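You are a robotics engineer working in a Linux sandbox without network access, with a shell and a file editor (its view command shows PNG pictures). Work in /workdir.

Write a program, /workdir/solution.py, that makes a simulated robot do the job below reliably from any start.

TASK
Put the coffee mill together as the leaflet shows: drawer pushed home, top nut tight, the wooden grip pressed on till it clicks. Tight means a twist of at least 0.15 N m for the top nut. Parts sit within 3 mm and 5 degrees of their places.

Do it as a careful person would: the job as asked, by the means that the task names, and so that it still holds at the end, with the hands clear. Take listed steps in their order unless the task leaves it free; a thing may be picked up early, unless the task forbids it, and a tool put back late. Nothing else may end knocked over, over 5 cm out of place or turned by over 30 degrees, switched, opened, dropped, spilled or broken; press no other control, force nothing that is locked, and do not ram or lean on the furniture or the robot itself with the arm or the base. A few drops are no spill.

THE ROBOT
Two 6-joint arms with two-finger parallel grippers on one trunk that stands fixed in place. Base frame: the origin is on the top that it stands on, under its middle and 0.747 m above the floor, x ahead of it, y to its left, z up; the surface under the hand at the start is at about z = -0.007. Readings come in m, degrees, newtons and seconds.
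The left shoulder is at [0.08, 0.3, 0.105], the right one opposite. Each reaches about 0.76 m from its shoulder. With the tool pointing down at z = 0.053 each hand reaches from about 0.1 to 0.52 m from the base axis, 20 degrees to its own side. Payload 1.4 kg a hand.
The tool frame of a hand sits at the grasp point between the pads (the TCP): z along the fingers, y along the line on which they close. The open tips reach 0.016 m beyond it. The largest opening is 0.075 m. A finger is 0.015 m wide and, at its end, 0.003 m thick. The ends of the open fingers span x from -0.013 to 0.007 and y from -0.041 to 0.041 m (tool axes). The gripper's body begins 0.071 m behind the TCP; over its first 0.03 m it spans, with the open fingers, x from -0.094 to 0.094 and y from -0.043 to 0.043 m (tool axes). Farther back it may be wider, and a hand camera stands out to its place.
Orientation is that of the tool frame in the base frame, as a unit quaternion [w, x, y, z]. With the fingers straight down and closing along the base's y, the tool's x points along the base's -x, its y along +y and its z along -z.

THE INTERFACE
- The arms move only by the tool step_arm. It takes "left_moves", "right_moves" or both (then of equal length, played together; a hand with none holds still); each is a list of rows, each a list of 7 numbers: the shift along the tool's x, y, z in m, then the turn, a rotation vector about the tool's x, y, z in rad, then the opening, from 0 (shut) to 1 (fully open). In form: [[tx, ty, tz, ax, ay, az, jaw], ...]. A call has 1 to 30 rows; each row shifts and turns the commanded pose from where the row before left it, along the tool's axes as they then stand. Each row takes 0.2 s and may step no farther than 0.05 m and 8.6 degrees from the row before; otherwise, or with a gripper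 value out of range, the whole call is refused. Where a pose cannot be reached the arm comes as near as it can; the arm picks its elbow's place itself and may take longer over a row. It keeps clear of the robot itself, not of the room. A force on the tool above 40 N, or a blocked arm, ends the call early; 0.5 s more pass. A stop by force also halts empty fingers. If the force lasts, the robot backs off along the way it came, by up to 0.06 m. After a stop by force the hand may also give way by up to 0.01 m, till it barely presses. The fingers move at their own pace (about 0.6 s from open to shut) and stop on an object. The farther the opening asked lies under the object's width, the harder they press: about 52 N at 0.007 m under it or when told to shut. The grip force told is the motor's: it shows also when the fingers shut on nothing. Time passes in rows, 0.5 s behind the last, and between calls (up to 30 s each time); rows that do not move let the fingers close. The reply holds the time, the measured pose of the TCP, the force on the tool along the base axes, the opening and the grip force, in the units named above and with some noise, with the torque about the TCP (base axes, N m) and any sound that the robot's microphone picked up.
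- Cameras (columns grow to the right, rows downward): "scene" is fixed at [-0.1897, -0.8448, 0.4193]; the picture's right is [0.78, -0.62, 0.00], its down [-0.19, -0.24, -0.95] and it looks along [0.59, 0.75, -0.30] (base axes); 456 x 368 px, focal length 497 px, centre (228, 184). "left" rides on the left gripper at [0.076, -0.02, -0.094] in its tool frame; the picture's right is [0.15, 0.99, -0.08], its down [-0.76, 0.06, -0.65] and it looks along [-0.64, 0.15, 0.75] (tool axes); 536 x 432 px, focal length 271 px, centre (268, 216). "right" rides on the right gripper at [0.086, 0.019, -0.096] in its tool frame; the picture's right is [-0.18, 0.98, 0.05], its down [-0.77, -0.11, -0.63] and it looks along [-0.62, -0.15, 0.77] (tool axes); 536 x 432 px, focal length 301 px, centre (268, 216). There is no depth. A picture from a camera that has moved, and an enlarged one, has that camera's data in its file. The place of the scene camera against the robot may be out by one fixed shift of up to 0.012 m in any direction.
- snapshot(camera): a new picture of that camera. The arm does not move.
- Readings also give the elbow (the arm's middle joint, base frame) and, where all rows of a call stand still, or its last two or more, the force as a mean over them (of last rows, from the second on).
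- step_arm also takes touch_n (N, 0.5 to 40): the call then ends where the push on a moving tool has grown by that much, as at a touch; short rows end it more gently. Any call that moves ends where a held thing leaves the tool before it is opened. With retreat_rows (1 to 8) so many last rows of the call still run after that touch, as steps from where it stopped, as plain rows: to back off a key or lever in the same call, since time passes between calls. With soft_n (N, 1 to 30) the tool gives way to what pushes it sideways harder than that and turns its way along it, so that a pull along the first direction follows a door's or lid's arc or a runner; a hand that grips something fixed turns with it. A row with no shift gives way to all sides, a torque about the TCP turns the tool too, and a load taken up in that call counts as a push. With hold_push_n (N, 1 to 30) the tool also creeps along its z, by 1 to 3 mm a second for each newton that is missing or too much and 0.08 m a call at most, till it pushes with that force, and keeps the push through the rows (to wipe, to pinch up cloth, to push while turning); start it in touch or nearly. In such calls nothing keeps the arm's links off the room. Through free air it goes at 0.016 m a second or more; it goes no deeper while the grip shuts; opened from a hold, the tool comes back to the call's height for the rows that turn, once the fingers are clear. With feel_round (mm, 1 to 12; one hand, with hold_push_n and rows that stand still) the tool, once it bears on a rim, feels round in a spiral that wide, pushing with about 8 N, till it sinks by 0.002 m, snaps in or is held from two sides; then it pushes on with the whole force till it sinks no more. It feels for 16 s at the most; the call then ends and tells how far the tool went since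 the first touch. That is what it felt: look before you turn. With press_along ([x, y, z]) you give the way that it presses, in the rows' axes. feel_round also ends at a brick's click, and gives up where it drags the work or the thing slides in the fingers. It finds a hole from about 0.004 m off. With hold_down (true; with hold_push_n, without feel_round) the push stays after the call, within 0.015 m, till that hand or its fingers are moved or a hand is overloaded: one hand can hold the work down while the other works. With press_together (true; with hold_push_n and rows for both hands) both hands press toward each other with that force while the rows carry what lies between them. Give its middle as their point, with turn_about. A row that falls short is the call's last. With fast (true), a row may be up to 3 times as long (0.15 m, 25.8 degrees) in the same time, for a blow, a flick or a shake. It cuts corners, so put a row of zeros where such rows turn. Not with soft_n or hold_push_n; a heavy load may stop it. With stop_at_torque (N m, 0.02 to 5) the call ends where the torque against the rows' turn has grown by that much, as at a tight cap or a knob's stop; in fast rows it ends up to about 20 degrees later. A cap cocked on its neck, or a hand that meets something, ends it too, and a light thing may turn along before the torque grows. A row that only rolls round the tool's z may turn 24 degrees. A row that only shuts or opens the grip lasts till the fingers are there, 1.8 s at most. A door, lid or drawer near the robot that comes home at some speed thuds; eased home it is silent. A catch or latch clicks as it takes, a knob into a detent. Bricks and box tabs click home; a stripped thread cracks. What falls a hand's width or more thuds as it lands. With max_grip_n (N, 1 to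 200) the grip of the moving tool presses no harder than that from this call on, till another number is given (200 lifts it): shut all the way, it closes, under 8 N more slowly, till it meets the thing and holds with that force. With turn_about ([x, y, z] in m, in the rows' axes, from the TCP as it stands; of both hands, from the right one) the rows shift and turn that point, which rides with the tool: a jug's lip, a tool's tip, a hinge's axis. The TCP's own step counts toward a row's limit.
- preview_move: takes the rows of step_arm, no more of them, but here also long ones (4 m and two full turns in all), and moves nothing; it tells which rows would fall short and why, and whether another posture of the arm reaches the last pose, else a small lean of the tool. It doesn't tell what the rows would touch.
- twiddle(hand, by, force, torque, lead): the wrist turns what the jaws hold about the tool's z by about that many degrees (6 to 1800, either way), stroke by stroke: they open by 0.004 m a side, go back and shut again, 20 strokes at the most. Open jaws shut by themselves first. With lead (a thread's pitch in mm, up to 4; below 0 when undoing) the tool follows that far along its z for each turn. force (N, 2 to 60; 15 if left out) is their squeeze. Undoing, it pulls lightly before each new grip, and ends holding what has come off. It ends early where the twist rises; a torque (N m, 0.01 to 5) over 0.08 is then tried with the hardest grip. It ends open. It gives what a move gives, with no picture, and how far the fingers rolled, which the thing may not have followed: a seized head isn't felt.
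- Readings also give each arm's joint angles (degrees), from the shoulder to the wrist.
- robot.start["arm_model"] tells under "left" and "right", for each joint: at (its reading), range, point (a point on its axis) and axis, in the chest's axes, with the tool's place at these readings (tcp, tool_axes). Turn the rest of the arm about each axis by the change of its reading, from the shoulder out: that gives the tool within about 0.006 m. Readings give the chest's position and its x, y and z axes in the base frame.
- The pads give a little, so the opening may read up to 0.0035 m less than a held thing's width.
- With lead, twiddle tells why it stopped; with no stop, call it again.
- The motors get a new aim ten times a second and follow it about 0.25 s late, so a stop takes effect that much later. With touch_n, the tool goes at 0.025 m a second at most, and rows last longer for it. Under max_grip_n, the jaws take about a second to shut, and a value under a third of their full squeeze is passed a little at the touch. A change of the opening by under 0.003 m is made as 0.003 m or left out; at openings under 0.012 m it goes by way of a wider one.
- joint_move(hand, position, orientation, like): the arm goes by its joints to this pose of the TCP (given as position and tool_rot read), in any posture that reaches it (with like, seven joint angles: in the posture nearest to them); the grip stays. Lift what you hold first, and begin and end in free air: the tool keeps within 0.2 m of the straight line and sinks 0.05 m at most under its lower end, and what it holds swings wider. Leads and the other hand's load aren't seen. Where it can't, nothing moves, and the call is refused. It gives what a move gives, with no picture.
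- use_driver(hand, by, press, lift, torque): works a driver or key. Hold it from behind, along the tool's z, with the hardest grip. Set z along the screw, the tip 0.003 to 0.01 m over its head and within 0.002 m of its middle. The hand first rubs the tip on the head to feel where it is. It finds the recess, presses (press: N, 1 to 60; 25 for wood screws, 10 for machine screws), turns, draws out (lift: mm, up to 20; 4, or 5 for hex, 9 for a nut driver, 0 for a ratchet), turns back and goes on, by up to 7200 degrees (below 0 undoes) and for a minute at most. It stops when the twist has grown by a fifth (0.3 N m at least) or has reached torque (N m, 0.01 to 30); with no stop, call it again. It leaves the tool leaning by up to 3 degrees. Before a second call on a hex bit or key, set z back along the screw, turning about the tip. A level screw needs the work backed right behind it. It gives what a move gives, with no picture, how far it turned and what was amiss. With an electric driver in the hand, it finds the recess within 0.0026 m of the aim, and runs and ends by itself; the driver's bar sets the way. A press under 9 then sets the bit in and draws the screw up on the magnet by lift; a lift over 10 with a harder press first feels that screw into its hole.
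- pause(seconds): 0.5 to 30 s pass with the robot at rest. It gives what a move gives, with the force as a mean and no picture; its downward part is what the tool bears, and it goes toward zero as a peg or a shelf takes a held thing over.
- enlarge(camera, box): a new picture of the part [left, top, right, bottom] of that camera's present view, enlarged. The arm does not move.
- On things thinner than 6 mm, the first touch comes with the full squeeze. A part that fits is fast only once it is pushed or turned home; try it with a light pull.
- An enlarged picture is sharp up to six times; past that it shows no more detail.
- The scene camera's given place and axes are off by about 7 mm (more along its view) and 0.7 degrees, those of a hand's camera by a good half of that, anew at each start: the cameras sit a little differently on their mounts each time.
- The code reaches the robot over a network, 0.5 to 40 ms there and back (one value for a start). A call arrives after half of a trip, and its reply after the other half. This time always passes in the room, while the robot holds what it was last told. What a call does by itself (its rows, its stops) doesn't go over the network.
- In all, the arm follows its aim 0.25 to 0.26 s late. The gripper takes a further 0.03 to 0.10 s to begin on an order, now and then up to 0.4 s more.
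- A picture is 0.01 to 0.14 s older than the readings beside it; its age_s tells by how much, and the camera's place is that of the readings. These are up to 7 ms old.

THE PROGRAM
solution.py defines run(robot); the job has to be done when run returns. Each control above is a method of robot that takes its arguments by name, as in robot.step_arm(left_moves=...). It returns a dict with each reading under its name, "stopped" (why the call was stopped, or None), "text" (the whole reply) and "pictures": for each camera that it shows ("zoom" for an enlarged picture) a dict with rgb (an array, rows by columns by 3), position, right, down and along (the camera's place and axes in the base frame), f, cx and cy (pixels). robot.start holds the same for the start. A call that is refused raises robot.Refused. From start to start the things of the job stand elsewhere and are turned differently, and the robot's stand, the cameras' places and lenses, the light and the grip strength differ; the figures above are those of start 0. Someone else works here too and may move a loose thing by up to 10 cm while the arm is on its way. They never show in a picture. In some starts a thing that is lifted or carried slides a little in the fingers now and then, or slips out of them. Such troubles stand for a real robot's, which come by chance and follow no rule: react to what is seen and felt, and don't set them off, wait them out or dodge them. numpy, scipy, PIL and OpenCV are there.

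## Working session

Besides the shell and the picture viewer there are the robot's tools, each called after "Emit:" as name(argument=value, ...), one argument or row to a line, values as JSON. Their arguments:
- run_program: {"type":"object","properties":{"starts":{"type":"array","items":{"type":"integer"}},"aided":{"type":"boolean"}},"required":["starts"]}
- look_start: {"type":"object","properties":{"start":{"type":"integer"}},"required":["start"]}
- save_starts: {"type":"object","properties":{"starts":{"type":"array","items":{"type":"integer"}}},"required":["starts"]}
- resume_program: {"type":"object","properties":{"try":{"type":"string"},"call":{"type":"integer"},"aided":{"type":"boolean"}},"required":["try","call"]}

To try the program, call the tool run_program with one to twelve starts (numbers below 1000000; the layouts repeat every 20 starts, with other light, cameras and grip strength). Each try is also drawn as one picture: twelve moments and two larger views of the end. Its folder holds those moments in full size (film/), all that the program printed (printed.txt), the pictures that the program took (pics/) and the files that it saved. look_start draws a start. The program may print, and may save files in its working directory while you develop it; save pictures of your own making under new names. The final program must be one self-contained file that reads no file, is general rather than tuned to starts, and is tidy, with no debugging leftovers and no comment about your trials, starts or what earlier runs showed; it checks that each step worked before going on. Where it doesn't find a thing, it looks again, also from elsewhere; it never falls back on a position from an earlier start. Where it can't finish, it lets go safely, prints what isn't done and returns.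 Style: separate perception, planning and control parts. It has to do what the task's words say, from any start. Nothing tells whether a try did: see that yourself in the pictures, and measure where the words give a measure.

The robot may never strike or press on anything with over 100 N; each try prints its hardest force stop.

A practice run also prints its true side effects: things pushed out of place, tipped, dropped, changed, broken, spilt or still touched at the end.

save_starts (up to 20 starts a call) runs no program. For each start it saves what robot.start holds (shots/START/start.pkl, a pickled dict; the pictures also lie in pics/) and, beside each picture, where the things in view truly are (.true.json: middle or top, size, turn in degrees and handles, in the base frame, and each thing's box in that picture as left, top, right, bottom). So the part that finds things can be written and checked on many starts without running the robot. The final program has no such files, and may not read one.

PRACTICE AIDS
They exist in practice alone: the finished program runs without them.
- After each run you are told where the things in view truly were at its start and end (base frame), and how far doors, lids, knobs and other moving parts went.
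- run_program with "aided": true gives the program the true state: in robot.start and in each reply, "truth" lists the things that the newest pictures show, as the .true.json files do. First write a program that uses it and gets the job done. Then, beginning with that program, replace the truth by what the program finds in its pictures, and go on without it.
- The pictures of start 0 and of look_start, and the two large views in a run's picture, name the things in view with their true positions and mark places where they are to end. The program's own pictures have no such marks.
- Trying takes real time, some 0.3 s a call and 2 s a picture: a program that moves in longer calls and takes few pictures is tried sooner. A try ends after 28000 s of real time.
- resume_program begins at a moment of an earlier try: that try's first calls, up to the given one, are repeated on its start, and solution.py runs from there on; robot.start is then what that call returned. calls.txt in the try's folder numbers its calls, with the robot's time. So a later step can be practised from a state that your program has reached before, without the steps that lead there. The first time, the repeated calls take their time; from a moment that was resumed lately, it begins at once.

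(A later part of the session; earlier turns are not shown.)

```bash
cd /workdir && cat src/70_job.py
```

```text
# ---------------------------------------------------------------------------
# The job
# ---------------------------------------------------------------------------

ATTEMPTS = 7
EASY_ENOUGH = 4.0  # a transfer that costs more is worth setting the part down somewhere better first
YAW_SEARCH = {"ring": 4 * DEG, "crank": 12 * DEG}  # how far to turn a keyed part that doesn't drop in
SNUG, TIGHT = 0.07, 0.42  # N m beyond the wrist's friction
NUT_DROP = 0.27 * MM  # per stroke


class Assembly(Handler):
    """The leaflet's steps. Each one raises Trouble unless it has seen or felt that it worked."""

    def steps(self):
        mounting = {name: (f"put the {name} on", self.mount, name) for name in SEATED}
        return [("put the drawer in", self.insert_drawer), ("push the drawer home", self.push_drawer),
                *list(mounting.values())[:-1], ("tighten the nut", self.tighten_nut), mounting["grip"],
                ("press the grip till it clicks", self.press_grip), ("check that the drawer is home", self.push_drawer)]

    def attempt(self, title, step, *arguments):
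        for count in range(ATTEMPTS):
            dbg_mark(self, title)  #DBG
            try:
                if count:
                    self.recover()
                if self.scene.lost:
                    self.find_lost()
                return step(*arguments)
            except Trouble as trouble:
                print(f"To {title}: {trouble}.")
                dbg("TROUBLE", trouble)  #DBG
        raise Trouble(f"it didn't work in {ATTEMPTS} attempts")

    def finish(self):
        """Sets down whatever is held and takes both hands away."""
        with contextlib.suppress(Trouble):
            self.recover()
            for name in [self.scene.name_of(arm.load) for arm in self.arms if arm.load is not None]:
                self.carry(name, planned(self.planner.aside(name, self.parts["mill"].pose)))
        for arm in self.arms * 2:
            with contextlib.suppress(Trouble):
                self.park(arm)

    # Making room

    def make_room(self):
        """Brings the mill to where both arms can work on it, and moves the parts that are in the way there."""
        fixed = {"holder", "shaft"}
        for _ in range(10):
            site, in_way = self.planner.site(fixed)
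            held = [self.scene.name_of(arm.load) for arm in self.arms if arm.load is not None]
            name = [*held, *in_way, "mill"][0]
            if name != "mill":
                move = self.planner.aside(name, site)
                self.carry(name, move) if move else fixed.add(name)
            elif held or not np.allclose(site, self.parts["mill"].pose):
                self.carry(name, planned(self.planner.mill_move(site)))
            else:
                return

    def plan_fitting(self, name):
        """The transfer to a part's place; if that is awkward, the part is first set down where it is easier."""
        transfer = self.planner.fitting(name)
        if transfer is None or transfer.cost > EASY_ENOUGH and name != "shaft":
            move = self.planner.aside(name, self.parts["mill"].pose)
            if move and (transfer is None or move.cost < transfer.cost):
                self.carry(name, move)
                transfer = self.planner.fitting(name)
        return planned(transfer)

    # The drawer

    def drawer_out(self):
        return drawer_out(self.parts["mill"], self.parts["drawer"].pose)

    def front(self):
        return self.parts["mill"].point([(x, -56, z) for x in (-45, 0, 45) for z in (15, 60)])

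    def insert_drawer(self):
        rig, mill, drawer = self.rig, self.parts["mill"], self.parts["drawer"]
        if drawer in self.scene.stack:
            return
        if all(arm.load is not drawer for arm in self.arms):
            self.make_room()
        transfer = self.plan_fitting("drawer")
        arm, deepest = transfer.arm, drawer_out(mill, transfer.stations[-1])
        self.fetch("drawer", transfer, self.front())
        self.sight(arm, mill.corners())
        rig.slide(arm, drawer_pose(mill, 112, 3) @ inverse(arm.hold))
        for out, tolerance in ((108, spread(2, 2, 1.5, 1.5)), (101, spread(0.8, 0.6, 0.8, 0.8))):
            self.sight(arm, self.front())
            self.bring(arm, drawer_pose(mill, out, 1.6), (0, DRAWER_LENGTH, 16), tolerance)
        for out in (86, 60, deepest):
            rig.slide(arm, drawer_pose(mill, out, 1.2) @ inverse(arm.hold), 4 * MM)
            self.sight(arm, self.front())
            dbg("out", self.drawer_out(), out, dbg_true("drawer"))  #DBG
            if self.drawer_out() > out + 8:
                raise Trouble("the drawer is stuck")
        self.release(arm)
        self.scene.stack.append(drawer)

    def push_drawer(self):
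        mill, drawer = self.parts["mill"], self.parts["drawer"]
        self.insert_drawer()
        for force in (1.5, 3, 5, None):
            push = planned(self.planner.push())
            arm, helper = push.arm, self.planner.other(push.arm)
            self.rig.withdraw(arm)
            self.watch(arm, push.stations, self.front())
            self.inspect(helper, "drawer")
            dbg("out", self.drawer_out(), dbg_true("drawer"))  #DBG
            if self.drawer_out() < 1.2:
                return
            if force is None:
                raise Trouble("the drawer doesn't go home")
            self.enter(arm, push.stations, push.width)
            self.inspect(arm, "drawer")
            way = drawer_pose(mill, [self.drawer_out() + 8, 0, -2]) @ push.grasp
            self.rig.slide(arm, way[0])
            self.rig.trim(arm, way[0], way[0, :3, 3], spread(1.2, 2, 2, 2))
            self.rig.slide(arm, way[1], 3 * MM)
            arm.force = force * mill.pose[:3, 1]
            self.rig.slide(arm, way[2], 1 * MM)
            self.rig.relax(arm)
            drawer.pose = drawer_pose(mill, 0)

    # The parts on the shaft

    def inspect(self, arm, name, **scan):
        """Refines the pose of a part on the mill."""
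        body = self.parts[name]
        if not refit_mounted(self.scene, name, self.views(arm, body.middle() + 1.3 * (body.corners() - body.middle())), **scan):
            raise self.scene.lose(name)

    def mount(self, name):
        body, mill = self.parts[name], self.parts["mill"]
        if body in self.scene.stack:
            return
        if name == "crank":
            self.find_flats()
        transfer = self.plan_fitting(name)
        arm, yaw = transfer.arm, yaw_on(mill, transfer.stations[-1])
        self.fetch(name, transfer, self.around_gate(name))
        for station in transfer.stations[1:-1]:
            self.rig.slide(arm, station @ inverse(arm.hold))
        self.seat(arm, name, yaw)
        self.release(arm)
        self.inspect(arm, name)
        dbg("placed", name, np.array(misplacement(name, self.parts)) / [MM, MM, DEG], dbg_true(name))  #DBG
        if not in_place(name, self.parts):
            raise Trouble(f"the {name} doesn't sit right")
        self.scene.stack.append(body)

    def around_gate(self, name):
        top = self.parts["mill"].point((0, 0, SEAT_TOP + 15)) if GATES[name][1] == "mill" else self.parts[GATES[name][1]].point(GATES[name][2])
        reach = 0.04 if GATES[name][1] == "mill" else 0.02
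        return top + np.array(list(itertools.product((-reach, reach), (-reach, reach), (-0.02, 0.005))))

    def seat(self, arm, name, yaw):
        """Lowers the held part till it is seen to rest in its place."""
        for offset in (0, 0, 1, -1, 2, -2) if name in YAW_SEARCH else (0, 0, 0, 0):
            turned = yaw + offset * YAW_SEARCH.get(name, 0)
            if self.over_gate(name) > -2 * MM:
                self.thread(arm, name, turned)
            else:
                higher = lifted(place_for(name, self.parts, turned), misplacement(name, self.parts)[1] + 3 * MM)
                self.rig.slide(arm, higher @ inverse(arm.hold), 3 * MM)
                self.bring(arm, higher, (0, 0, GATES[name][0]), spread(0.6, 1.5, 0.8, 1.5))
            if self.over_gate(name) < -2 * MM:
                self.sink(arm, name, turned)
            self.sight(arm, self.around_gate(name))
            self.rig.relax(arm)
            dbg("seat", name, np.array(misplacement(name, self.parts)) / [MM, MM, DEG], dbg_true(name))  #DBG
            if misplacement(name, self.parts)[1] < (2.6 if name == "crank" else 1.6) * MM:
                return
        raise Trouble(f"the {name} doesn't go down")

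    def over_gate(self, name):
        return (self.parts[name].pose - gate_for(name, self.parts, 0))[2, 3]

    def thread(self, arm, name, yaw):
        """Lines the held part up just over its gate, and swings it through with the shoulder alone."""
        body, mouth = arm.load, (0, 0, GATES[name][0])
        for height in (42 * MM, 7 * MM) if name == "shaft" and self.over_gate(name) > 0.04 else (7 * MM,):
            self.sight(arm, self.around_gate(name))
            pose = lifted(gate_for(name, self.parts, yaw), height)
            if norm(pose[:3, 3] - body.pose[:3, 3]) > 6 * MM:
                self.rig.slide(arm, pose @ inverse(arm.hold))
            self.bring(arm, pose, mouth, spread(1.5, 2.5, 1, 1))
        self.sight(arm, self.around_gate(name))
        arc = arm.slopes(body.point(mouth))[:3, 1]
        self.bring(arm, shift(arc / arc[2] * 2.5 * MM) @ gate_for(name, self.parts, yaw), mouth, spread(0.45, 1.5, 0.8, 1), True)
        self.rig.drive({arm: np.linspace(arm.q, arm.q - SHOULDER * (self.over_gate(name) + 6 * MM) / arc[2], 5)[1:]})
        dbg("gate", (body.pose - gate_for(name, self.parts, yaw))[:3, 3] / MM, dbg_true(name))  #DBG

    def sink(self, arm, name, yaw):
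        """Slides the held part down for as long as it goes, and leaves it lightly pressed."""
        place = place_for(name, self.parts, yaw)
        while True:
            before = misplacement(name, self.parts)[1]
            height = max(before - 16 * MM, -5 * MM)
            self.rig.slide(arm, lifted(place, height) @ inverse(arm.hold), 3 * MM)
            dbg("down", (arm.load.pose - place)[:3, 3] / MM)  #DBG
            if height < -4 * MM or before - misplacement(name, self.parts)[1] < 9 * MM:
                return

    def find_flats(self):
        """Finds how the hexagon at the top of the shaft is turned."""
        points = self.parts["shaft"].point(list(itertools.product((-12, 12), (-12, 12), (112, 142))))
        free = [arm for arm in self.arms if arm.load is None]
        for arm in free:
            self.go(arm, self.planner.viewpoint(arm, points, 0.17, 30 * DEG), 0)
        if not refit_flats(self.scene, self.views(free[0], points)):
            raise self.scene.lose("mill")
        dbg("flats", yaw_on(self.parts["mill"], self.parts["shaft"].pose) / DEG % 60, dbg_true("shaft"))  #DBG

    # The nut and the grip

    def tighten_nut(self):
        """One hand stands in the crank's way; the other turns the nut, stroke by stroke, till its twist is high."""
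        self.mount("nut")
        rig, nut, crank = self.rig, self.parts["nut"], self.parts["crank"]
        work = planned(self.planner.nut_work())
        arm, helper = work.arm, self.planner.other(work.arm)
        rig.withdraw(arm)
        self.enter(helper, work.post, 0)
        rig.slide(helper, work.post[1])
        self.enter(arm, lifted(nut_tools(nut, work.yaw + STROKE[0], work.pitch), np.array([35 * MM, 0])), opening_for(23 * MM))
        self.inspect(arm, "nut")
        rig.slide(arm, nut_tools(nut, work.yaw + STROKE[0], work.pitch))
        twists = []
        while len(twists) < 4 or twists[-1] < np.median(twists) + SNUG or misplacement("nut", self.parts)[1] > -4.5 * MM:
            twists.append(self.stroke(work, 15))
            nut.pose = lifted(nut.pose, -NUT_DROP)
            if len(twists) % 4 == 0:
                self.inspect(arm, "crank", yaws=ALL_ROUND * (len(twists) == 4))
                self.inspect(arm, "nut")
            dbg("stroke", len(twists), twists[-1], np.array(misplacement("nut", self.parts)) / [MM, MM, DEG], dbg_true("nut"))  #DBG
            if len(twists) > 40:
                raise Trouble("the nut doesn't run down")
        for _ in range(8):
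            if self.stroke(work, 200, np.median(twists)) > np.median(twists) + TIGHT:
                break
        else:
            raise Trouble("the nut doesn't get tight")
        self.inspect(arm, "nut")
        rig.withdraw(arm)
        rig.withdraw(helper)
        self.inspect(helper, "crank")

    def stroke(self, work, squeeze, friction=None):
        """Grips the nut, turns it, lets go and turns back; returns the twist that was felt.

        With the wrist's friction known, it goes bit by bit and ends early when the nut is tight. Both hands then
        push with what the twist takes, so that the mill isn't shoved.
        """
        rig, arm, helper, nut = self.rig, work.arm, self.planner.other(work.arm), self.parts["nut"]
        tools = nut_tools(nut, work.yaw + STROKE, work.pitch)
        path = arm.joints_at(tools)
        rig.trim(arm, tools[0], apply(tools[0], PAD), spread(1.2, 1.2, 1.5, 3), tries=6)
        rig.set_gap(arm, 0, squeeze)
        if abs(arm.gap - 23 * MM * nut.scale) > 2.5 * MM:
            raise Trouble("the fingers missed the nut")
        if friction is None:
            rig.drive({arm: path[1:]})
        else:
            for k in range(1, len(path)):
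                rig.drive({arm: np.vstack([np.linspace(path[k - 1], path[k], 4)[1:], path[[k, k]]]),
                           helper: helper.joints_at(work.post[[1, 1]])})
                twist = rig.twist(arm) - friction
                dbg("hard", k, twist, rig.twist(helper), np.array(rig.reply[helper.side + "_ft_force"]))  #DBG
                if twist > TIGHT:
                    break
                helper.force = max(twist, 0) / POST_RADIUS * apply(turn(2, work.azimuth), [0, 1, 0])
                arm.force = -helper.force
            path = path[:k + 1]
        twist = rig.twist(arm)
        arm.force = helper.force = np.zeros(3)
        rig.drive({arm: np.array([arm.q] * 2), helper: np.array([helper.q] * 2)})
        rig.set_gap(arm, opening_for(23 * MM))
        rig.drive({arm: path[-2::-1]})
        return twist

    def press_grip(self):
        """Squeezes the grip and the crank's end together between the fingers, so that the mill bears nothing."""
        self.mount("grip")
        rig, clamp = self.rig, planned(self.planner.clamp())
        arm, crank = clamp.arm, self.parts["crank"]
        rig.withdraw(arm)
        self.watch(arm, clamp.stations, self.parts["grip"].corners())
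        self.enter(arm, clamp.stations, FULL_GAP)
        self.inspect(arm, "grip")
        tool = crank.pose @ clamp.grasp
        rig.slide(arm, tool)
        rig.trim(arm, tool, apply(tool, PAD), spread(1.2, 1.2, 2, 2))
        clicks = rig.clicks
        for squeeze in (10, 25, 45, 200):
            rig.set_gap(arm, 0, squeeze)
            dbg("squeeze", squeeze, arm.gap / MM / crank.scale, rig.clicks)  #DBG
            if rig.clicks > clicks:
                break
        home = rig.clicks > clicks or 41.5 * MM < arm.gap / crank.scale < 43 * MM
        rig.set_gap(arm, FULL_GAP)
        rig.withdraw(arm)
        self.inspect(arm, "grip")
        if not home or not in_place("grip", self.parts):
            raise Trouble("the grip didn't click home")


def planned(plan):
    if plan is None:
        raise Trouble("neither arm can get at it")
    return plan


def run(robot):
    job = Assembly(robot)
    to_do = job.steps()
    try:
        job.survey()
        while to_do:
            job.attempt(*to_do[0])
            del to_do[0]
    except (Trouble, robot.Refused) as trouble:
        print(f"Giving up: {trouble}.")
    if job.scene.room is not None:
        job.finish()
    print("Not done: " + "; ".join(step[0] for step in to_do) + "." if to_do else "The mill is put together.")
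```

```bash
cd /workdir && cat src/60_control.py
```

```text
# ---------------------------------------------------------------------------
# Control: moving soft, sticky joints
#
# A joint only moves once its aim is a dead band ahead of it, so every aim is
# led by that much in the sense in which the joint has to go. Slow aims make a
# joint stick and jump; small corrections are therefore given as short pulses.
# ---------------------------------------------------------------------------

DEAD_BAND = np.array([0.45, 0.4, 0.45, 0.6, 0.85, 0.6]) * DEG
DEAD_BAND_PER_LOAD = np.array([0, 0.09, 0.1, 0.5, 0.5, 0]) * DEG  # per N m of gravity torque
DROOP = np.array([0, -0.02, 0.05, 0.1, 0.55, 0]) * DEG  # per N m of gravity torque
STIFFNESS = np.array([80.0, 80.0, 80.0, 15.0, 15.0, 15.0])  # N m per radian
ROW_SHIFT, ROW_TURN, ROWS_PER_CALL = 0.048, 8.3 * DEG, 30
PULSE_SCATTER = np.array([0.14, 0.18, 0.22, 0.12, 0.1, 0.1]) * DEG
SHOULDER = np.eye(6)[1]
STAND = shift([0, 0, 2 * MM]) @ turn(1, -1.1 * DEG)  # the base frame against the table, till that is measured


def read_pose(side, reply):
    pose = shift(reply[f"{side}_position"])
    pose[:3, :3] = Rotation.from_quat(np.roll(reply[f"{side}_tool_rot"], -1)).as_matrix()
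    return pose


def read_joints(side, reply):
    """The joint readings, refined by the tool's pose, which is told more finely."""
    sense = -SIDES[side]
    told = (np.delete(reply[f"{side}_joint angles"], 2) - [0, 0, 0, 0, 90, 0]) * [sense, 1, 1, 1, sense, sense] * DEG
    tool = tool_pose(told)
    weights = np.repeat([9, 0.8], 3)
    miss = pose_error(tool, inverse(ARM_BASES[side]) @ read_pose(side, reply), tool[:3, 3]) * weights
    slopes = jacobian(told, tool[:3, 3]) * weights[:, None]
    return told + np.linalg.solve(slopes.T @ slopes + np.eye(6), slopes.T @ miss)


def told_camera_pose(picture):
    pose = shift(picture["position"])
    axes = np.column_stack([picture[key] for key in ("right", "down", "along")])
    pose[:3, :3] = Rotation.from_matrix(axes).as_matrix()
    return pose


def paced(start, end, speed):
    """Joint angles, one set per row, that ease from start to end at a share of the top speed."""
    poses = tool_pose(np.linspace(start, end, 9))
    steps = np.array([to_twist(step) for step in inverse(poses[:-1]) @ poses[1:]])
    rows = 8 * max(norm(steps[:, :3], axis=1).max() / ROW_SHIFT, norm(steps[:, 3:], axis=1).max() / ROW_TURN)
    share = np.linspace(0, 1, int(1.5 * rows / speed) + 3)[1:, None]
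    return start + (end - start) * share ** 2 * (3 - 2 * share)


class Arm:
    """What the program knows of one arm: where it is and what it was last told."""

    def __init__(self, side, start):
        self.side = side
        mount = inverse(read_pose(side, start)) @ told_camera_pose(start["pictures"][side])
        self.calibration = Calibration(side, STAND @ ARM_BASES[side], mount)
        self.read = self.aim = read_joints(side, start)
        self.rounding = np.eye(4)  # from the aim to the pose that the rows add up to
        self.doubt = np.zeros((6, 6))  # covariance of the rigid error in the pose that the aim stands for
        self.play = np.zeros(6)  # on which side of its backlash each joint rests
        self.sense = np.zeros(6)  # on which side of its dead band each aim lies
        self.friction = np.ones(6)  # this arm's dead bands against the usual ones
        self.boost = np.full((2, 6), 0.6 * DEG)  # what a pulse needs beyond the dead band, down and up
        self.weight, self.force = 0.0, np.zeros(3)  # what the tool has to carry, and to push with
        self.gap = self.opening = start[f"{side}_grip_width"]
        self.load, self.hold = None, np.eye(4)  # the held body and its pose in the tool frame
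        self.way = []  # the tool poses by which it has come in from free air

    @property
    def q(self):
        return self.calibration.joints(self.read, self.play)

    @property
    def tool(self):
        return self.pose_at(self.q)

    @property
    def shoulder(self):
        return self.calibration.base[:3, 3]

    @property
    def jaw(self):
        return float(np.clip(self.opening / FULL_GAP, 0, 1))

    def pose_at(self, q):
        return self.calibration.base @ tool_pose(q)

    def joints_at(self, pose):
        return joints_for(inverse(self.calibration.base) @ pose)

    def slopes(self, point):
        """How each joint moves a point that rides on the tool, and turns the tool."""
        base = self.calibration.base
        return np.kron(np.eye(2), base[:3, :3]) @ jacobian(self.q, apply(inverse(base), point))

    def load_torques(self, q):
        return (self.force + self.weight * UP) @ jacobian(q, apply(tool_pose(q), PAD))[:3]

    def dead_band(self, q):
        return self.friction * (DEAD_BAND + DEAD_BAND_PER_LOAD * np.abs(gravity_torques(q) - self.load_torques(q)))

    def aim_for(self, q, sense):
        read = q - self.calibration.errors[:6]
        read += q - self.calibration.joints(read, np.where(sense, sense, self.play))
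        return read + sense * self.dead_band(q) - DROOP * gravity_torques(q) + self.load_torques(q) / STIFFNESS

    def aims_along(self, path):
        """The aims that lead the joints along a path."""
        aims, self.sense = [], np.zeros(6)
        for before, q in itertools.pairwise([self.q, *path]):
            self.sense = np.clip(self.sense + (q - before) / (0.15 * DEG), -1, 1)
            aims.append(self.aim_for(q, self.sense))
        return aims

    def rows(self, aims):
        """Rows to a tenth of a millimetre, whose rounding errors don't add up."""
        rows, told = [], tool_pose(self.aim) @ self.rounding
        for goal in tool_pose(np.array(aims)):
            twist = to_twist(inverse(told) @ goal)
            for pose in between(told, goal, 1 + int(max(norm(twist[:3]) / ROW_SHIFT, norm(twist[3:]) / ROW_TURN))):
                rows.append([*to_twist(inverse(told) @ pose).round(4).tolist(), self.jaw])
                told = told @ from_twist(rows[-1])
        self.aim, self.rounding = aims[-1], inverse(goal) @ told
        return rows

    def update(self, reply):
        read = read_joints(self.side, reply)
        change = (read - self.read) * (np.abs(read - self.read) > 0.08 * DEG)
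        self.play = np.where(np.abs(change) > 2 * DEG, self.sense, np.clip(self.play + change / BACKLASH, -1, 1))
        self.read, self.gap = read, reply[f"{self.side}_grip_width"]
        if self.load is not None:
            self.load.pose = self.tool @ self.hold

    def unload(self):
        self.load, self.hold, self.weight = None, np.eye(4), 0.0

    def lose_aim(self):
        """After a stop, the aim is only known to be within the dead bands."""
        self.aim = self.aim_for(self.q, np.zeros(6))
        slopes = jacobian(self.aim, np.zeros(3)) * self.dead_band(self.q)
        self.doubt = slopes @ slopes.T

    def learn(self):
        """After a move through free air, corrects the aim and the dead bands by where the joints came to rest."""
        band, lag = self.dead_band(self.q), self.aim - self.aim_for(self.q, self.sense)
        dbg("learn", self.side[0], lag / DEG, self.sense, self.friction * 10, "w %.1f" % np.linalg.lstsq((jacobian(self.q, apply(tool_pose(self.q), PAD))[2] / STIFFNESS * (abs(self.sense) == 1))[:, None], lag, rcond=None)[0][0], level=4)  #DBG
        slopes = np.linalg.pinv(jacobian(self.aim, np.zeros(3)))
        noise = np.diag((band * (1.3 - np.abs(self.sense))) ** 2 + np.maximum(np.abs(lag) - 2 * band, 0))
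        gain = self.doubt @ slopes.T @ np.linalg.inv(slopes @ self.doubt @ slopes.T + noise)
        self.aim = self.aim - slopes @ gain @ lag
        self.doubt = self.doubt - gain @ slopes @ self.doubt
        surprise = np.clip(self.sense * lag / band, -0.5, 0.5) * (np.abs(self.sense) == 1)
        self.friction = np.clip(self.friction * (1 + 0.1 * surprise), 0.6, 1.7)


class Rig:
    """The robot's two arms and hand cameras."""

    def __init__(self, robot):
        self.robot = robot
        self.arms = [Arm(side, robot.start) for side in SIDES]
        self.reply = robot.start
        self.clicks = 0  # how many the microphone has picked up

    def send(self, aims, **options):
        """Plays one list of joint aims per arm; all motions come down to this."""
        rows = {arm: arm.rows(some) for arm, some in aims.items()}
        count = max(map(len, rows.values()))
        for arm, some in rows.items():
            some += [[0.0] * 6 + [arm.jaw]] * (count - len(some))
        for first in range(0, count, ROWS_PER_CALL):
            moves = {f"{arm.side}_moves": some[first:first + ROWS_PER_CALL] for arm, some in rows.items()}
            self.reply = self.robot.step_arm(**moves, **options)
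            self.clicks += len(re.findall(r"heard:.*(snap|click)", self.reply["text"]))
            stopped = self.reply["stopped"] or "short by" in self.reply["text"] and "it fell short"
            if stopped:
                break
        for arm in self.arms:
            arm.update(self.reply)
        if stopped:
            for arm in aims:
                arm.lose_aim()
            raise Trouble(f"an arm was stopped: {stopped}")

    def drive(self, paths, **options):
        if not all(np.all((path > JOINT_MIN - 3 * DEG) & (path < JOINT_MAX + 3 * DEG)) for path in paths.values()):
            raise Trouble("a pose is out of reach")
        self.send({arm: arm.aims_along(path) for arm, path in paths.items()}, **options)
        dbg_state(self, paths)  #DBG

    def travel(self, routes, speed=0.9):
        """Takes one arm or both through free air, by way of some joint waypoints."""
        self.drive({arm: np.vstack([paced(a, b, speed) for a, b in itertools.pairwise([arm.q, *route])])
                    for arm, route in routes.items()})
        for arm, route in routes.items():
            arm.learn()
            if norm(arm.tool[:3, 3] - arm.pose_at(route[-1])[:3, 3]) > 0.03:
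                raise Trouble(f"the {arm.side} arm didn't get where it was sent")

    def slide(self, arm, pose, step=6 * MM):
        """Moves the tool straight to a pose, by so much a row; what it holds turns about its own origin."""
        twist = to_twist(inverse(arm.tool) @ pose)
        count = 1 + int(max(norm(twist[:3]), 0.08 * norm(twist[3:])) / step)
        self.drive({arm: arm.joints_at(between(arm.tool @ arm.hold, pose @ arm.hold, count) @ inverse(arm.hold))})

    def withdraw(self, arm):
        """Backs the tool out alongside the way by which it came in."""
        while len(arm.way) > 1:
            (outer, inner), arm.way = arm.way[-2:], arm.way[:-1]
            leg = unit(outer[:3, 3] - inner[:3, 3])
            left = (outer - arm.tool)[:3, 3] @ leg
            if left > 0:
                self.slide(arm, shift(left * leg) @ arm.tool @ from_twist(to_twist(inverse(inner) @ outer) * [0, 0, 0, 1, 1, 1]), 9 * MM)

    def pulse(self, arm, nudge):
        """Kicks some joints on by a little, and learns how hard a kick each one needs."""
        before, arm.sense = arm.q, np.sign(nudge)
        side = (nudge > 0).astype(int), np.arange(6)
        peak = arm.aim_for(before + nudge, arm.sense) + arm.sense * arm.boost[side] + 0.3 * nudge
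        self.send({arm: [peak, arm.aim_for(before + nudge, np.zeros(6))]})
        short = (before + nudge - arm.q) * arm.sense
        dbg("pulse", nudge / DEG * 10, (arm.q - before) / DEG * 10, arm.boost[side] / DEG * 10, level=4)  #DBG
        gain = np.where(short > 0.7 * np.abs(nudge), 0.22 * DEG, np.clip(0.5 * short, -0.25 * DEG, 0.15 * DEG))
        arm.boost[side] = np.clip(arm.boost[side] + gain, -0.2 * DEG, 1.5 * DEG)

    def trim(self, arm, pose, point, tolerance, tries=12, on_arc=False):
        """Nudges as few joints as will do, till a point on the tool and its turn are within tolerance.

        With `on_arc`, the arc on which the shoulder swings that point counts as the vertical.
        """
        rider = apply(inverse(pose), point)
        for count in range(tries):
            here = apply(arm.tool, rider)
            slopes, measure = arm.slopes(here), np.eye(6)
            if on_arc:
                measure[:2, 2] = -slopes[:2, 1] / slopes[2, 1]
            miss = measure @ pose_error(arm.tool, pose, here) / tolerance
            slopes = measure @ slopes / tolerance[:, None]
            dbg("trim", count, miss * tolerance / [MM, MM, MM, DEG, DEG, DEG], level=2)  #DBG
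            if np.abs(miss).max() < 1:
                return True
            choices = []
            for chosen in list(itertools.product((0, 1), repeat=6))[1:]:
                nudge = np.linalg.lstsq(slopes * chosen, miss, rcond=1e-6)[0] * chosen
                choices.append((norm(miss - slopes @ nudge) ** 2 + norm(slopes * chosen * PULSE_SCATTER) ** 2, nudge))
            nudge = min(choices, key=lambda choice: choice[0])[1]
            if np.abs(nudge).max() > 1.5 * DEG:
                self.drive({arm: np.linspace(arm.q, arm.q + nudge, 3)[1:]})
            else:
                self.pulse(arm, nudge)
        return False

    def relax(self, arm):
        """Takes the aim back to where the arm is, so that it pushes on nothing."""
        arm.force = np.zeros(3)
        self.drive({arm: np.array([arm.q] * 2)})

    def set_gap(self, arm, opening, squeeze=200):
        arm.opening = opening
        self.drive({arm: np.array([arm.q] * (3 if opening else 6))}, max_grip_n=squeeze)

    def twist(self, arm):
        """The torque that works against a clockwise turn about the vertical, with the joints' friction."""
        return self.reply[f"{arm.side}_wrist_torque"][2]

    def view(self, arm, picture=None):
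        return View(picture or self.robot.start["pictures"][arm.side], arm.calibration, arm.read, arm.play, arm.gap)

    def sees(self, arm, points):
        whole = self.view(arm)
        pixels, depth = whole.project(np.array([points]))
        return np.mean((sample(whole.open_area(), pixels) == 255) & (depth > 0) & (depth < 0.5)) > 0.4

    def look(self, arm, points=None):
        """A picture from a hand's camera; with points, an enlarged one of just those."""
        if points is None:
            return self.view(arm, self.robot.snapshot(camera=arm.side)["pictures"][arm.side])
        whole = self.view(arm)
        pixels = np.clip(whole.project(points)[0], 0, whole.size)
        half = whole.size * np.clip((np.ptp(pixels, axis=0) / whole.size).max() * 1.1 + 0.06, 1 / 6, 1) / 2
        middle = np.clip((pixels.min(0) + pixels.max(0)) / 2, half, whole.size - half)
        box = np.r_[middle - half, middle + half].round().astype(int).tolist()
        return self.view(arm, self.robot.enlarge(camera=arm.side, box=box)["pictures"]["zoom"])
```

```bash
cd /workdir && cat src/40_scene.py src/42_tracking.py src/48_grasps.py
```

```text
# ---------------------------------------------------------------------------
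# Perception: the scene
# ---------------------------------------------------------------------------

@dataclass
class Looks:
    """How a part shows in the pictures."""
    support: float  # the share of its edges that the pictures have to confirm
    period: int = 1  # the turn (degrees) after which its outline is much the same
    twins: int = 1  # how many turns are easily taken for each other
    tint: tuple = None


LOOKS = {  # in the order in which they are looked for
    "mill": Looks(0.38, 90, 4),
    "hopper": Looks(0.33),
    "lid": Looks(0.48),
    "drawer": Looks(0.42, 360, 2),
    "crank": Looks(0.42, 360, 2, (-1.35, -0.04, -0.12)),
    "collar": Looks(0.42, tint=(-0.35, 0.15, 0.7)),
    "holder": Looks(0.55, 90, tint=(-0.3, 0.13, 0.16)),
    "grip": Looks(0.55, 360, 2, (-0.4, 0.26, 0.36)),
    "nut": Looks(0.45, tint=(-0.25, 0.17, 0.72)),
    "ring": Looks(0.34, 180, tint=(-1.05, 0, 0)),
    "shaft": Looks(0.4, 360)}
RESTS = {name: [0] for name in LOOKS} | {"grip": [77, 0], "shaft": [95]}  # how far (degrees) each may lie tipped
TINT_SPREAD = np.array([0.35, 0.08, 0.16])
SHAFT_IN_HOLDER = 6.3 * MM


def settled(body):
    """The body's pose, raised or lowered till it rests on the table."""
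    edges = body.shape.edges
    return lifted(body.pose, -(apply(body.pose, edges[:, :3] * body.scale)[:, 2] - edges[:, 13] * body.scale).min())


def doorway(x, y, z):
    return (np.abs(x) < 31) & (y < -43) & (z > 14) & (z < 50)


class Scene:
    """Where the parts are, in a frame whose z = 0 is the table."""

    def __init__(self):
        self.parts = {}
        self.room = None
        self.stack = []  # the mill and the parts that are on it
        self.lost = set()  # the names of the parts that aren't where they were last seen

    def name_of(self, body):
        return next(name for name, part in self.parts.items() if part is body)

    def group(self, name):
        """A part, and those that go wherever it goes."""
        if name == "mill" and self.stack:
            return self.stack
        if name in ("holder", "shaft") and "shaft" in self.parts:
            holder, shaft = self.parts["holder"], self.parts["shaft"]
            if holder.distance(shaft.point([(0, 0, 5)]))[0] < -8 * MM:
                return [holder, shaft] if name == "holder" else [shaft, holder]
        return [self.parts[name]] if name in self.parts else []

    def spindle(self):
        """The parts on the mill that turn with its shaft."""
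        return [self.parts[name] for name in ("shaft", "collar", "crank", "nut", "grip") if self.parts[name] in self.stack]

    def put(self, name, found):
        """Takes note of where a part has been found."""
        motion = found.pose @ inverse(self.parts.setdefault(name, found).pose)
        for body in self.group(name)[:1 if name == "shaft" else None]:
            body.pose = motion @ body.pose
        self.lost.discard(name)
        if name == "mill" and not self.stack:
            self.stack.append(found)
        if name == "holder" and "shaft" not in self.parts:
            self.put("shaft", Body(SHAPES["shaft"], lifted(found.pose, SHAFT_IN_HOLDER), found.scale))

    def lose(self, name):
        self.lost.add(self.name_of(self.group(name)[-1]) if name == "shaft" else name)
        if self.parts[name] in self.stack[1:]:
            self.stack.remove(self.parts[name])
        return Trouble(f"the {name} isn't where it was")

    def search_lost(self, volume, margin=0.0):
        """Looks for the lost parts on the table; a match has to be better than usual by the margin."""
        for name in LOOKS:
            if name in self.lost and (found := self.search(name, volume, margin)):
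                self.put(name, found)

    def search(self, name, volume, margin):
        """The best match for a part that lies on the table, or None."""
        looks, others = LOOKS[name], [body for body in self.parts.values() if body not in self.group(name)]
        best, best_score = None, looks.support + margin
        for tip in RESTS[name]:
            if best_score > looks.support + 0.18:
                break
            model = Body(SHAPES[name], turn(1, tip * DEG), self.parts["mill"].scale if "mill" in self.parts else 1.0)
            model.pose = settled(model)
            step = 3 * MM / norm(model.corners()[0] - model.middle())
            for pose in volume.candidates(model, np.arange(0, (360 if tip % 180 else looks.period) * DEG, step)):
                middle = model.at(pose).middle()
                views = nearest_views(volume.views, middle, 20 if name == "mill" else 9)
                if len(views) < 2 or any(other.distance(model.at(pose).skin()).min() < -1.5 * MM
                                         or norm(other.middle() - middle) < 12 * MM for other in others):
                    continue
                odd = norm((tint(model.at(pose), views) - looks.tint) / TINT_SPREAD) if looks.tint else 0
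                for yaw in np.arange(looks.twins if odd < 7 else 0) * 2 * np.pi / looks.twins:
                    body = model.at(about(middle, turn(2, yaw)) @ pose)
                    freedom = Freedom([body], spread(3, 2, 0, 5 if tip % 180 or looks.period > 1 else 0), middle)
                    fit = Fit([body], views, [freedom], others, 0.015 * ("mill" not in self.parts)).run()
                    score = fit.support() - 0.06 * max(odd - 2, 0)
                    if name == "mill":
                        confirmed, visible = fit.tally(where=doorway)
                        score += 0.3 * (confirmed - 0.35 * visible) / (visible + 40)
                    dbg("candidate", name, middle / MM, fit.support(), 0.06 * max(odd - 2, 0), score if name == "mill" else "", level=3)  #DBG
                    if score > best_score:
                        best, best_score = body, score
        dbg("search", name, best_score, None if best is None else best.middle() / MM)  #DBG
        return best

    def level(self, views, calibrations):
        """Fits the table's plane and the parts' common scale, and makes that plane z = 0."""
        bodies = [body for name, body in self.parts.items() if name != "shaft"]
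        height = np.median([(body.pose - settled(body))[2, 3] for body in bodies])
        table = Body(None, shift([0.3, 0, height]))
        for body in bodies:
            body.pose = lifted(settled(body), height)
        freedoms = [Freedom([table, *bodies], spread(0, 2, 0.4, 0))] + [Freedom([b], spread(1.5, 0, 0, 1.5)) for b in bodies]
        for _ in range(2):
            Fit(bodies, views, freedoms, scale_spread=0.015).run(search=False)
        change = shift([0.3, 0, 0]) @ inverse(table.pose)
        for thing in (*bodies, *views):
            thing.pose = change @ thing.pose
        if "shaft" in self.parts:
            holder, shaft = self.parts["holder"], self.parts["shaft"]
            shaft.pose, shaft.scale = lifted(holder.pose, SHAFT_IN_HOLDER), holder.scale
        for calibration in calibrations:
            calibration.told_base = change @ calibration.told_base
        dbg("level", to_twist(table.pose)[2:] / [MM, DEG, DEG, DEG], "scale %.4f" % bodies[0].scale)  #DBG
        return change
# ---------------------------------------------------------------------------
# Perception: close looks
#
# The first view is that of the working hand. Its camera stays fixed in a fit,
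# so that all poses come out as that arm sees them.
# ---------------------------------------------------------------------------

def lugs(x, y, z):
    return (np.abs(x) > 21) & (np.abs(y) < 4)


def flats(x, y, z):
    return (z > 118.6) & (z < 129.8)


def yaw_spread(name, degrees):
    return 0 if name in ROUND else degrees


def refit_standing(scene, name, views):
    """Refines the pose of a part on the table, with all that goes with it; tells whether it is there."""
    body, group = scene.parts[name], scene.group(name)
    yaw = 4 if lean(body.pose) > 20 * DEG else yaw_spread(name, 3)
    freedoms = [Freedom(group, spread(2.5, 0.6, 0, yaw), body.middle()), *camera_freedoms(views[1:])]
    bodies, scan = [body], {}
    if name == "shaft" and len(group) > 1:
        bodies = group
        freedoms.append(Freedom([body], spread(0.5, 0.5, 1.2, 0)))
    if name == "ring":
        scan = {"yaws": np.arange(-90, 90, 15) * DEG, "where": lugs}
    return best_fit(bodies, views, freedoms, scene.parts.values(), LOOKS[name].support, **scan) is not None


def stack_freedoms(scene, pivot):
    """How the stack may be off as a whole, and how its shaft may lean and turn."""
    freedoms = [Freedom(scene.stack, spread(1.5, 1, 0, 0.7), pivot)]
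    if scene.spindle():
        held_upright = scene.parts["hopper"] in scene.stack
        freedoms.append(Freedom(scene.spindle(), spread(0.3, 0.2, 0.3 if held_upright else 1.5, 2.5 * held_upright)))
    return freedoms


def refit_held(scene, name, pad, views, over_mill):
    """Refines how a part sits in the hand and, over the mill, where that is; tells whether all of it shows."""
    held, under = scene.parts[name], scene.stack if over_mill else []
    freedoms = [Freedom([held], spread(1.2, 1.2, 2, yaw_spread(name, 2)), pad), *camera_freedoms(views[1:])]
    if over_mill:
        freedoms += stack_freedoms(scene, pad)
    fit = best_fit([held, *under], views, freedoms, (), LOOKS[name].support - 0.05)
    return fit is not None and fit.support() > 0.3


def refit_mounted(scene, name, views, yaws=(), where=None):
    """Refines the pose of a part on the mill against the parts under it; tells whether it is there."""
    body = scene.parts[name]
    under = [other for other in scene.stack if other is not body]
    freedoms = [Freedom([body], spread(1, 1.5, 2, yaw_spread(name, 4))), *camera_freedoms(views[1:]),
                Freedom([*under, body], spread(1.5, 1, 0, 0.7))]
    return best_fit([body, *under], views, freedoms, (), LOOKS[name].support - 0.08, yaws, where) is not None


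def refit_flats(scene, views):
    """Finds how the shaft is turned; tells whether it is there."""
    shaft = scene.parts["shaft"]
    return refit_mounted(scene, "shaft", views) and best_fit(
        [shaft], views, [Freedom([shaft], spread(0.15, 0.15, 0, 3))], scene.stack, 0.3, np.arange(0, 60, 6) * DEG, flats)


def refit_fallen(scene, name, views):
    """Looks for a lost part where it was, or right under there; tells whether it is found."""
    return False
# ---------------------------------------------------------------------------
# Planning: grasps and places
# ---------------------------------------------------------------------------

PAD = np.array([0, 0, 9 * MM])  # the middle of the fingertips' pads, in the tool frame
PITCHES, BOTH_WAYS = np.arange(-30, 36, 5) * DEG, np.array([0, np.pi])
SEATED = {  # how high (mm) each part rests once it is put on; the nut and the grip have farther to go from there
    "shaft": 59, "ring": 89.8, "hopper": 89.6, "lid": 145, "collar": 167, "crank": 178, "nut": 195.4, "grip": 186.7}
WEIGHTS = {"mill": 6.0, "drawer": 0.5, "shaft": 1.0, "ring": 1.0, "hopper": 1.5, "lid": 1.0, "crank": 0.6}  # N
SEAT_TOP, SHAFT_LENGTH, CRANK_RADIUS = 103, 140, 80.2  # mm
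POST_RADIUS = 66 * MM  # how near to the shaft the fingers come that keep the crank from turning
STROKE = np.linspace(52, -52, 14) * DEG  # the hand's turn on the nut
DRAWER_HOME, DRAWER_GRASP, DRAWER_LENGTH = np.array([0, -53, 12]), np.array([0, 10, 18]), 96.8  # mm


# The narrow places on a part's way down: a height on the part, and the point (mm) of another part that it has to pass.
SHAFT_TIP = "shaft", (0, 0, SHAFT_LENGTH)
GATES = {
    "shaft": (0, "mill", (0, 0, 68)), "ring": (0, "mill", (0, 0, SEAT_TOP)), "hopper": (39, *SHAFT_TIP),
    "lid": (3, *SHAFT_TIP), "collar": (0, *SHAFT_TIP), "crank": (0, *SHAFT_TIP), "nut": (0, *SHAFT_TIP),
    "grip": (0, "crank", (CRANK_RADIUS, 0, 27.5))}


def pinch(point, yaw, pitch):
    """Tool poses whose pads are over a point and whose tips reach down to it.

    The camera side faces `yaw`, and a positive pitch lowers it.
    """
    below_pad = np.maximum(5.8 * np.sin(pitch), -3 * np.sin(pitch)) * MM + 7 * MM * np.cos(pitch)
    return lifted(shift(point) @ turn(2, yaw) @ turn(1, pitch) @ turn(0, np.pi), below_pad) @ shift(-PAD)


@dataclass
class Grasps:
    """Ways to take a part: tool poses in the part's frame, and what each one costs."""
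    tools: np.ndarray
    costs: np.ndarray
    width: float


def pinches(body, point, width, yaws=ALL_ROUND, pitches=PITCHES, best=10 * DEG):
    yaw, pitch = (a.ravel() for a in np.meshgrid(yaws, pitches))
    return Grasps(pinch(np.array(point) * MM * body.scale, yaw, pitch), np.abs(pitch - best) / (30 * DEG),
                  width * MM * body.scale)


def pinches_from_above(body, point, width, yaws, best):
    """Grasps with the pads on a point of a body, whichever way up it lies; the yaws are those against the table."""
    level = pinches(body, (0, 0, 0), width, yaws, best=best)
    level.tools[:, :3, 3] += body.point(point) - apply(level.tools, PAD)
    return replace(level, tools=inverse(body.pose) @ level.tools)


def grasps_for(name, body):
    if name == "mill":
        return pinches(body, (0, 0, 92), 58.6, ALL_ROUND[np.abs(np.cos(ALL_ROUND)) > 0.4], best=0)
    if name == "drawer":
        return pinches(body, DRAWER_GRASP, 56.8, BOTH_WAYS + np.pi / 2, np.arange(-30, 46, 5) * DEG, best=35 * DEG)
    if name == "shaft":
        return pinches(body, (0, 0, 92), 9.6, pitches=np.arange(-30, 61, 10) * DEG, best=30 * DEG)
    if name == "hopper":
        rim = pinches(body, (0, 41.7, 48), 2, BOTH_WAYS, np.arange(30, 51, 5) * DEG, best=35 * DEG)
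        return Grasps((turn(2, ALL_ROUND)[:, None] @ rim.tools).reshape(-1, 4, 4), np.tile(rim.costs, len(ALL_ROUND)),
                      rim.width)
    if name == "crank":
        return pinches(body, (0, 0, 2), 18.8, np.array([-30, 30, 150, 210]) * DEG, best=20 * DEG)
    if name == "grip":
        return pinches_from_above(body, (0, 0, 22), 26, heading(body.pose[:3, 2]) + BOTH_WAYS, -25 * DEG)
    floor, width = {"ring": (14, 41.2), "lid": (12, 22.8), "collar": (2, 28), "nut": (5, 23.4)}[name]
    return pinches(body, (0, 0, floor), width, best=20 * DEG)


def spare_grasps(name, body):
    """More ways to take a part, which will do for moving it on the table."""
    if name == "drawer":
        return [pinches(body, (0, y, 14), 56.8, BOTH_WAYS + np.pi / 2) for y in (45, 80)] + [
            pinches(body, (0, 94.4, 14), 4.7, BOTH_WAYS)]
    if name == "crank":
        return [pinches(body, (45, 0, 1.5), 11, BOTH_WAYS),
                pinches(body, (CRANK_RADIUS, 0, 11), 5.8, ALL_ROUND[np.abs(np.sin(ALL_ROUND)) > 0.6])]
    if name == "grip":
        yaws = heading(body.pose[:3, 2]) + np.array([-25, 25, 155, 205]) * DEG
        return [pinches_from_above(body, (0, 0, 22), 26, yaws, 0)]
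    return []


def opening_for(width):
    return min(width + 18 * MM, FULL_GAP)


def hover_height(body, tool):
    """How far above a grasp the fingers are well clear of the part."""
    return np.maximum(body.skin()[:, 2].max() + 24 * MM - apply(tool, PAD)[..., 2], 30 * MM)


def stacked(mill, heights, yaws=ALL_ROUND):
    """Poses on the mill's axis: for each yaw, one at each of the heights (mm)."""
    return mill.pose @ turn(2, yaws)[:, None] @ lifted(np.eye(4), np.array(heights) * MM * mill.scale)


def drawer_pose(mill, out, up=0.0):
    """The drawer's pose when it is pulled out and raised by so much (mm)."""
    out, up = np.broadcast_arrays(out, up)
    return mill.pose @ shift((DRAWER_HOME + np.stack([0 * out, -out, up], -1)) * MM * mill.scale)


def drawer_out(mill, pose):
    """How far (mm) a drawer at this pose is pulled out."""
    return DRAWER_HOME[1] - (inverse(mill.pose) @ pose)[1, 3] / (MM * mill.scale)


def place_for(name, parts, yaw):
    """The pose in which a part rests on the mill, turned by a yaw against it."""
    pose = stacked(parts["mill"], [SEATED[name]], np.array([yaw]))[0, 0]
    if name == "grip":
        pose[:2, 3] = parts["crank"].point((CRANK_RADIUS, 0, 8))[:2]
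    return pose


def gate_for(name, parts, yaw):
    """The pose in which a part comes to the narrow place that it has to pass."""
    mouth, target, point = GATES[name]
    pose = parts["mill"].pose @ turn(2, yaw)
    pose[:3, 3] = parts[target].point(point)
    return pose @ shift([0, 0, -mouth * MM * parts[name].scale])


def yaw_on(mill, pose):
    return heading((inverse(mill.pose) @ pose)[..., :3, 0])


def misplacement(name, parts):
    """How far a part is beside its place and above it, and how far it leans."""
    pose = inverse(place_for(name, parts, 0)) @ parts[name].pose
    return norm(pose[:2, 3]), pose[2, 3], lean(pose)


def in_place(name, parts):
    """Whether a part rests where it should. The crank droops, and the nut may rock, till the nut is down."""
    beside, above, tilt = misplacement(name, parts)
    return beside < 3 * MM and abs(above) < (3 if name == "crank" else 2) * MM and tilt < (9 if name in ("crank", "nut") else 4.5) * DEG


def lane_tools(mill, up):
    """The hand behind the drawer, when that is right out and when it is home."""
    return drawer_pose(mill, [112, 0], up) @ pinch(DRAWER_GRASP * MM, -np.pi / 2, 35 * DEG)


def ways_for(name, parts):
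    """The ways by which a part can come to its place on the mill, and what each one costs."""
    mill = parts["mill"]
    over_shaft = SEATED["shaft"] + SHAFT_LENGTH + 10
    if name == "drawer":
        outs = np.array([24, 28, 32])
        return np.array([drawer_pose(mill, [112, 112, out], [45, 1.5, 1.5]) for out in outs]), (outs - 24) / 16
    if name == "shaft":
        return stacked(mill, [SEAT_TOP + 14, SEATED[name]], np.arange(6) * 60 * DEG), 0.0
    if name == "ring":
        ways = np.repeat(stacked(mill, [over_shaft + 8, 170, 140, 110, SEATED[name]], np.array([0, np.pi])), 2, 0)
        for way, base in zip(ways, itertools.cycle(ARM_BASES.values())):
            tilt = from_twist(np.r_[0, 0, 0, 25 * DEG * unit(np.cross(mill.pose[:3, 3] - base[:3, 3], UP))])
            for pose in way[:2]:
                middle = apply(pose, [0, 0, 7 * MM])
                pose[:] = about(middle, tilt) @ pose
        return ways, 0.0
    if name == "crank":
        yaws = wrap(yaw_on(mill, parts["shaft"].pose) + np.arange(6) * 60 * DEG)
        return stacked(mill, [over_shaft, SEATED[name]], yaws), 0.0
    if name == "grip":
        yaw = yaw_on(mill, parts["crank"].pose)
        pin = mill.at(mill.pose @ turn(2, yaw) @ shift([CRANK_RADIUS * MM * mill.scale, 0, 0]))
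        return stacked(pin, [SEATED["crank"] + 37, SEATED[name]]), 0.0
    return stacked(mill, [over_shaft, SEATED[name]]), 0.0


def pushers():
    """Tool poses, in the drawer's frame, in which nearly shut fingertips touch its knob."""
    yaw, pitch = (a.ravel() for a in np.meshgrid(np.array([-20, 0, 20]) * DEG, np.array([35, 45, 55]) * DEG))
    tools = (shift(np.array([0, -17.4, 10]) * MM) @ turn(2, yaw - np.pi / 2) @ turn(1, pitch) @ turn(0, np.pi)
             @ shift([3 * MM, 0, -TIP]))
    return Grasps(tools, (np.abs(yaw) + np.abs(pitch - 45 * DEG)) / (15 * DEG), 6 * MM)


def nut_tools(nut, yaws, pitch):
    return pinch(nut.point((0, 0, 5)), np.asarray(yaws), np.full(np.shape(yaws), pitch))


def post_tools(mill, azimuth):
    """Shut fingers that point at the shaft: first outside the crank's circle, then in its way."""
    points = [mill.point((0, 0, 172)) + apply(turn(2, azimuth), [radius * mill.scale, 0, 0]) for radius in (0.11, POST_RADIUS)]
    return pinch(np.array(points), azimuth - 5 * DEG, 75 * DEG)


def clamps(crank):
    """Level tool poses, in the crank's frame, in which the open fingers lie over the grip and under the crank's end."""
    yaw, roll = (a.ravel() for a in np.meshgrid(ALL_ROUND, [np.pi / 2, -np.pi / 2]))
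    middle = np.array([CRANK_RADIUS, 0, 21.7]) * MM * crank.scale
    return Grasps(shift(middle) @ turn(2, yaw) @ turn(1, np.pi / 2) @ turn(2, roll) @ shift(-PAD), 0 * yaw, FULL_GAP)


@dataclass
class Transfer:
    """Which arm takes a part, how, and through which poses the part comes to its place."""
    arm: object
    grasp: np.ndarray
    width: float
    stations: np.ndarray
    cost: float


@dataclass
class NutWork:
    """Which arm turns the nut, from where, and how the other one holds the crank back."""
    arm: object
    yaw: float
    pitch: float
    post: np.ndarray
    azimuth: float
    cost: float
```

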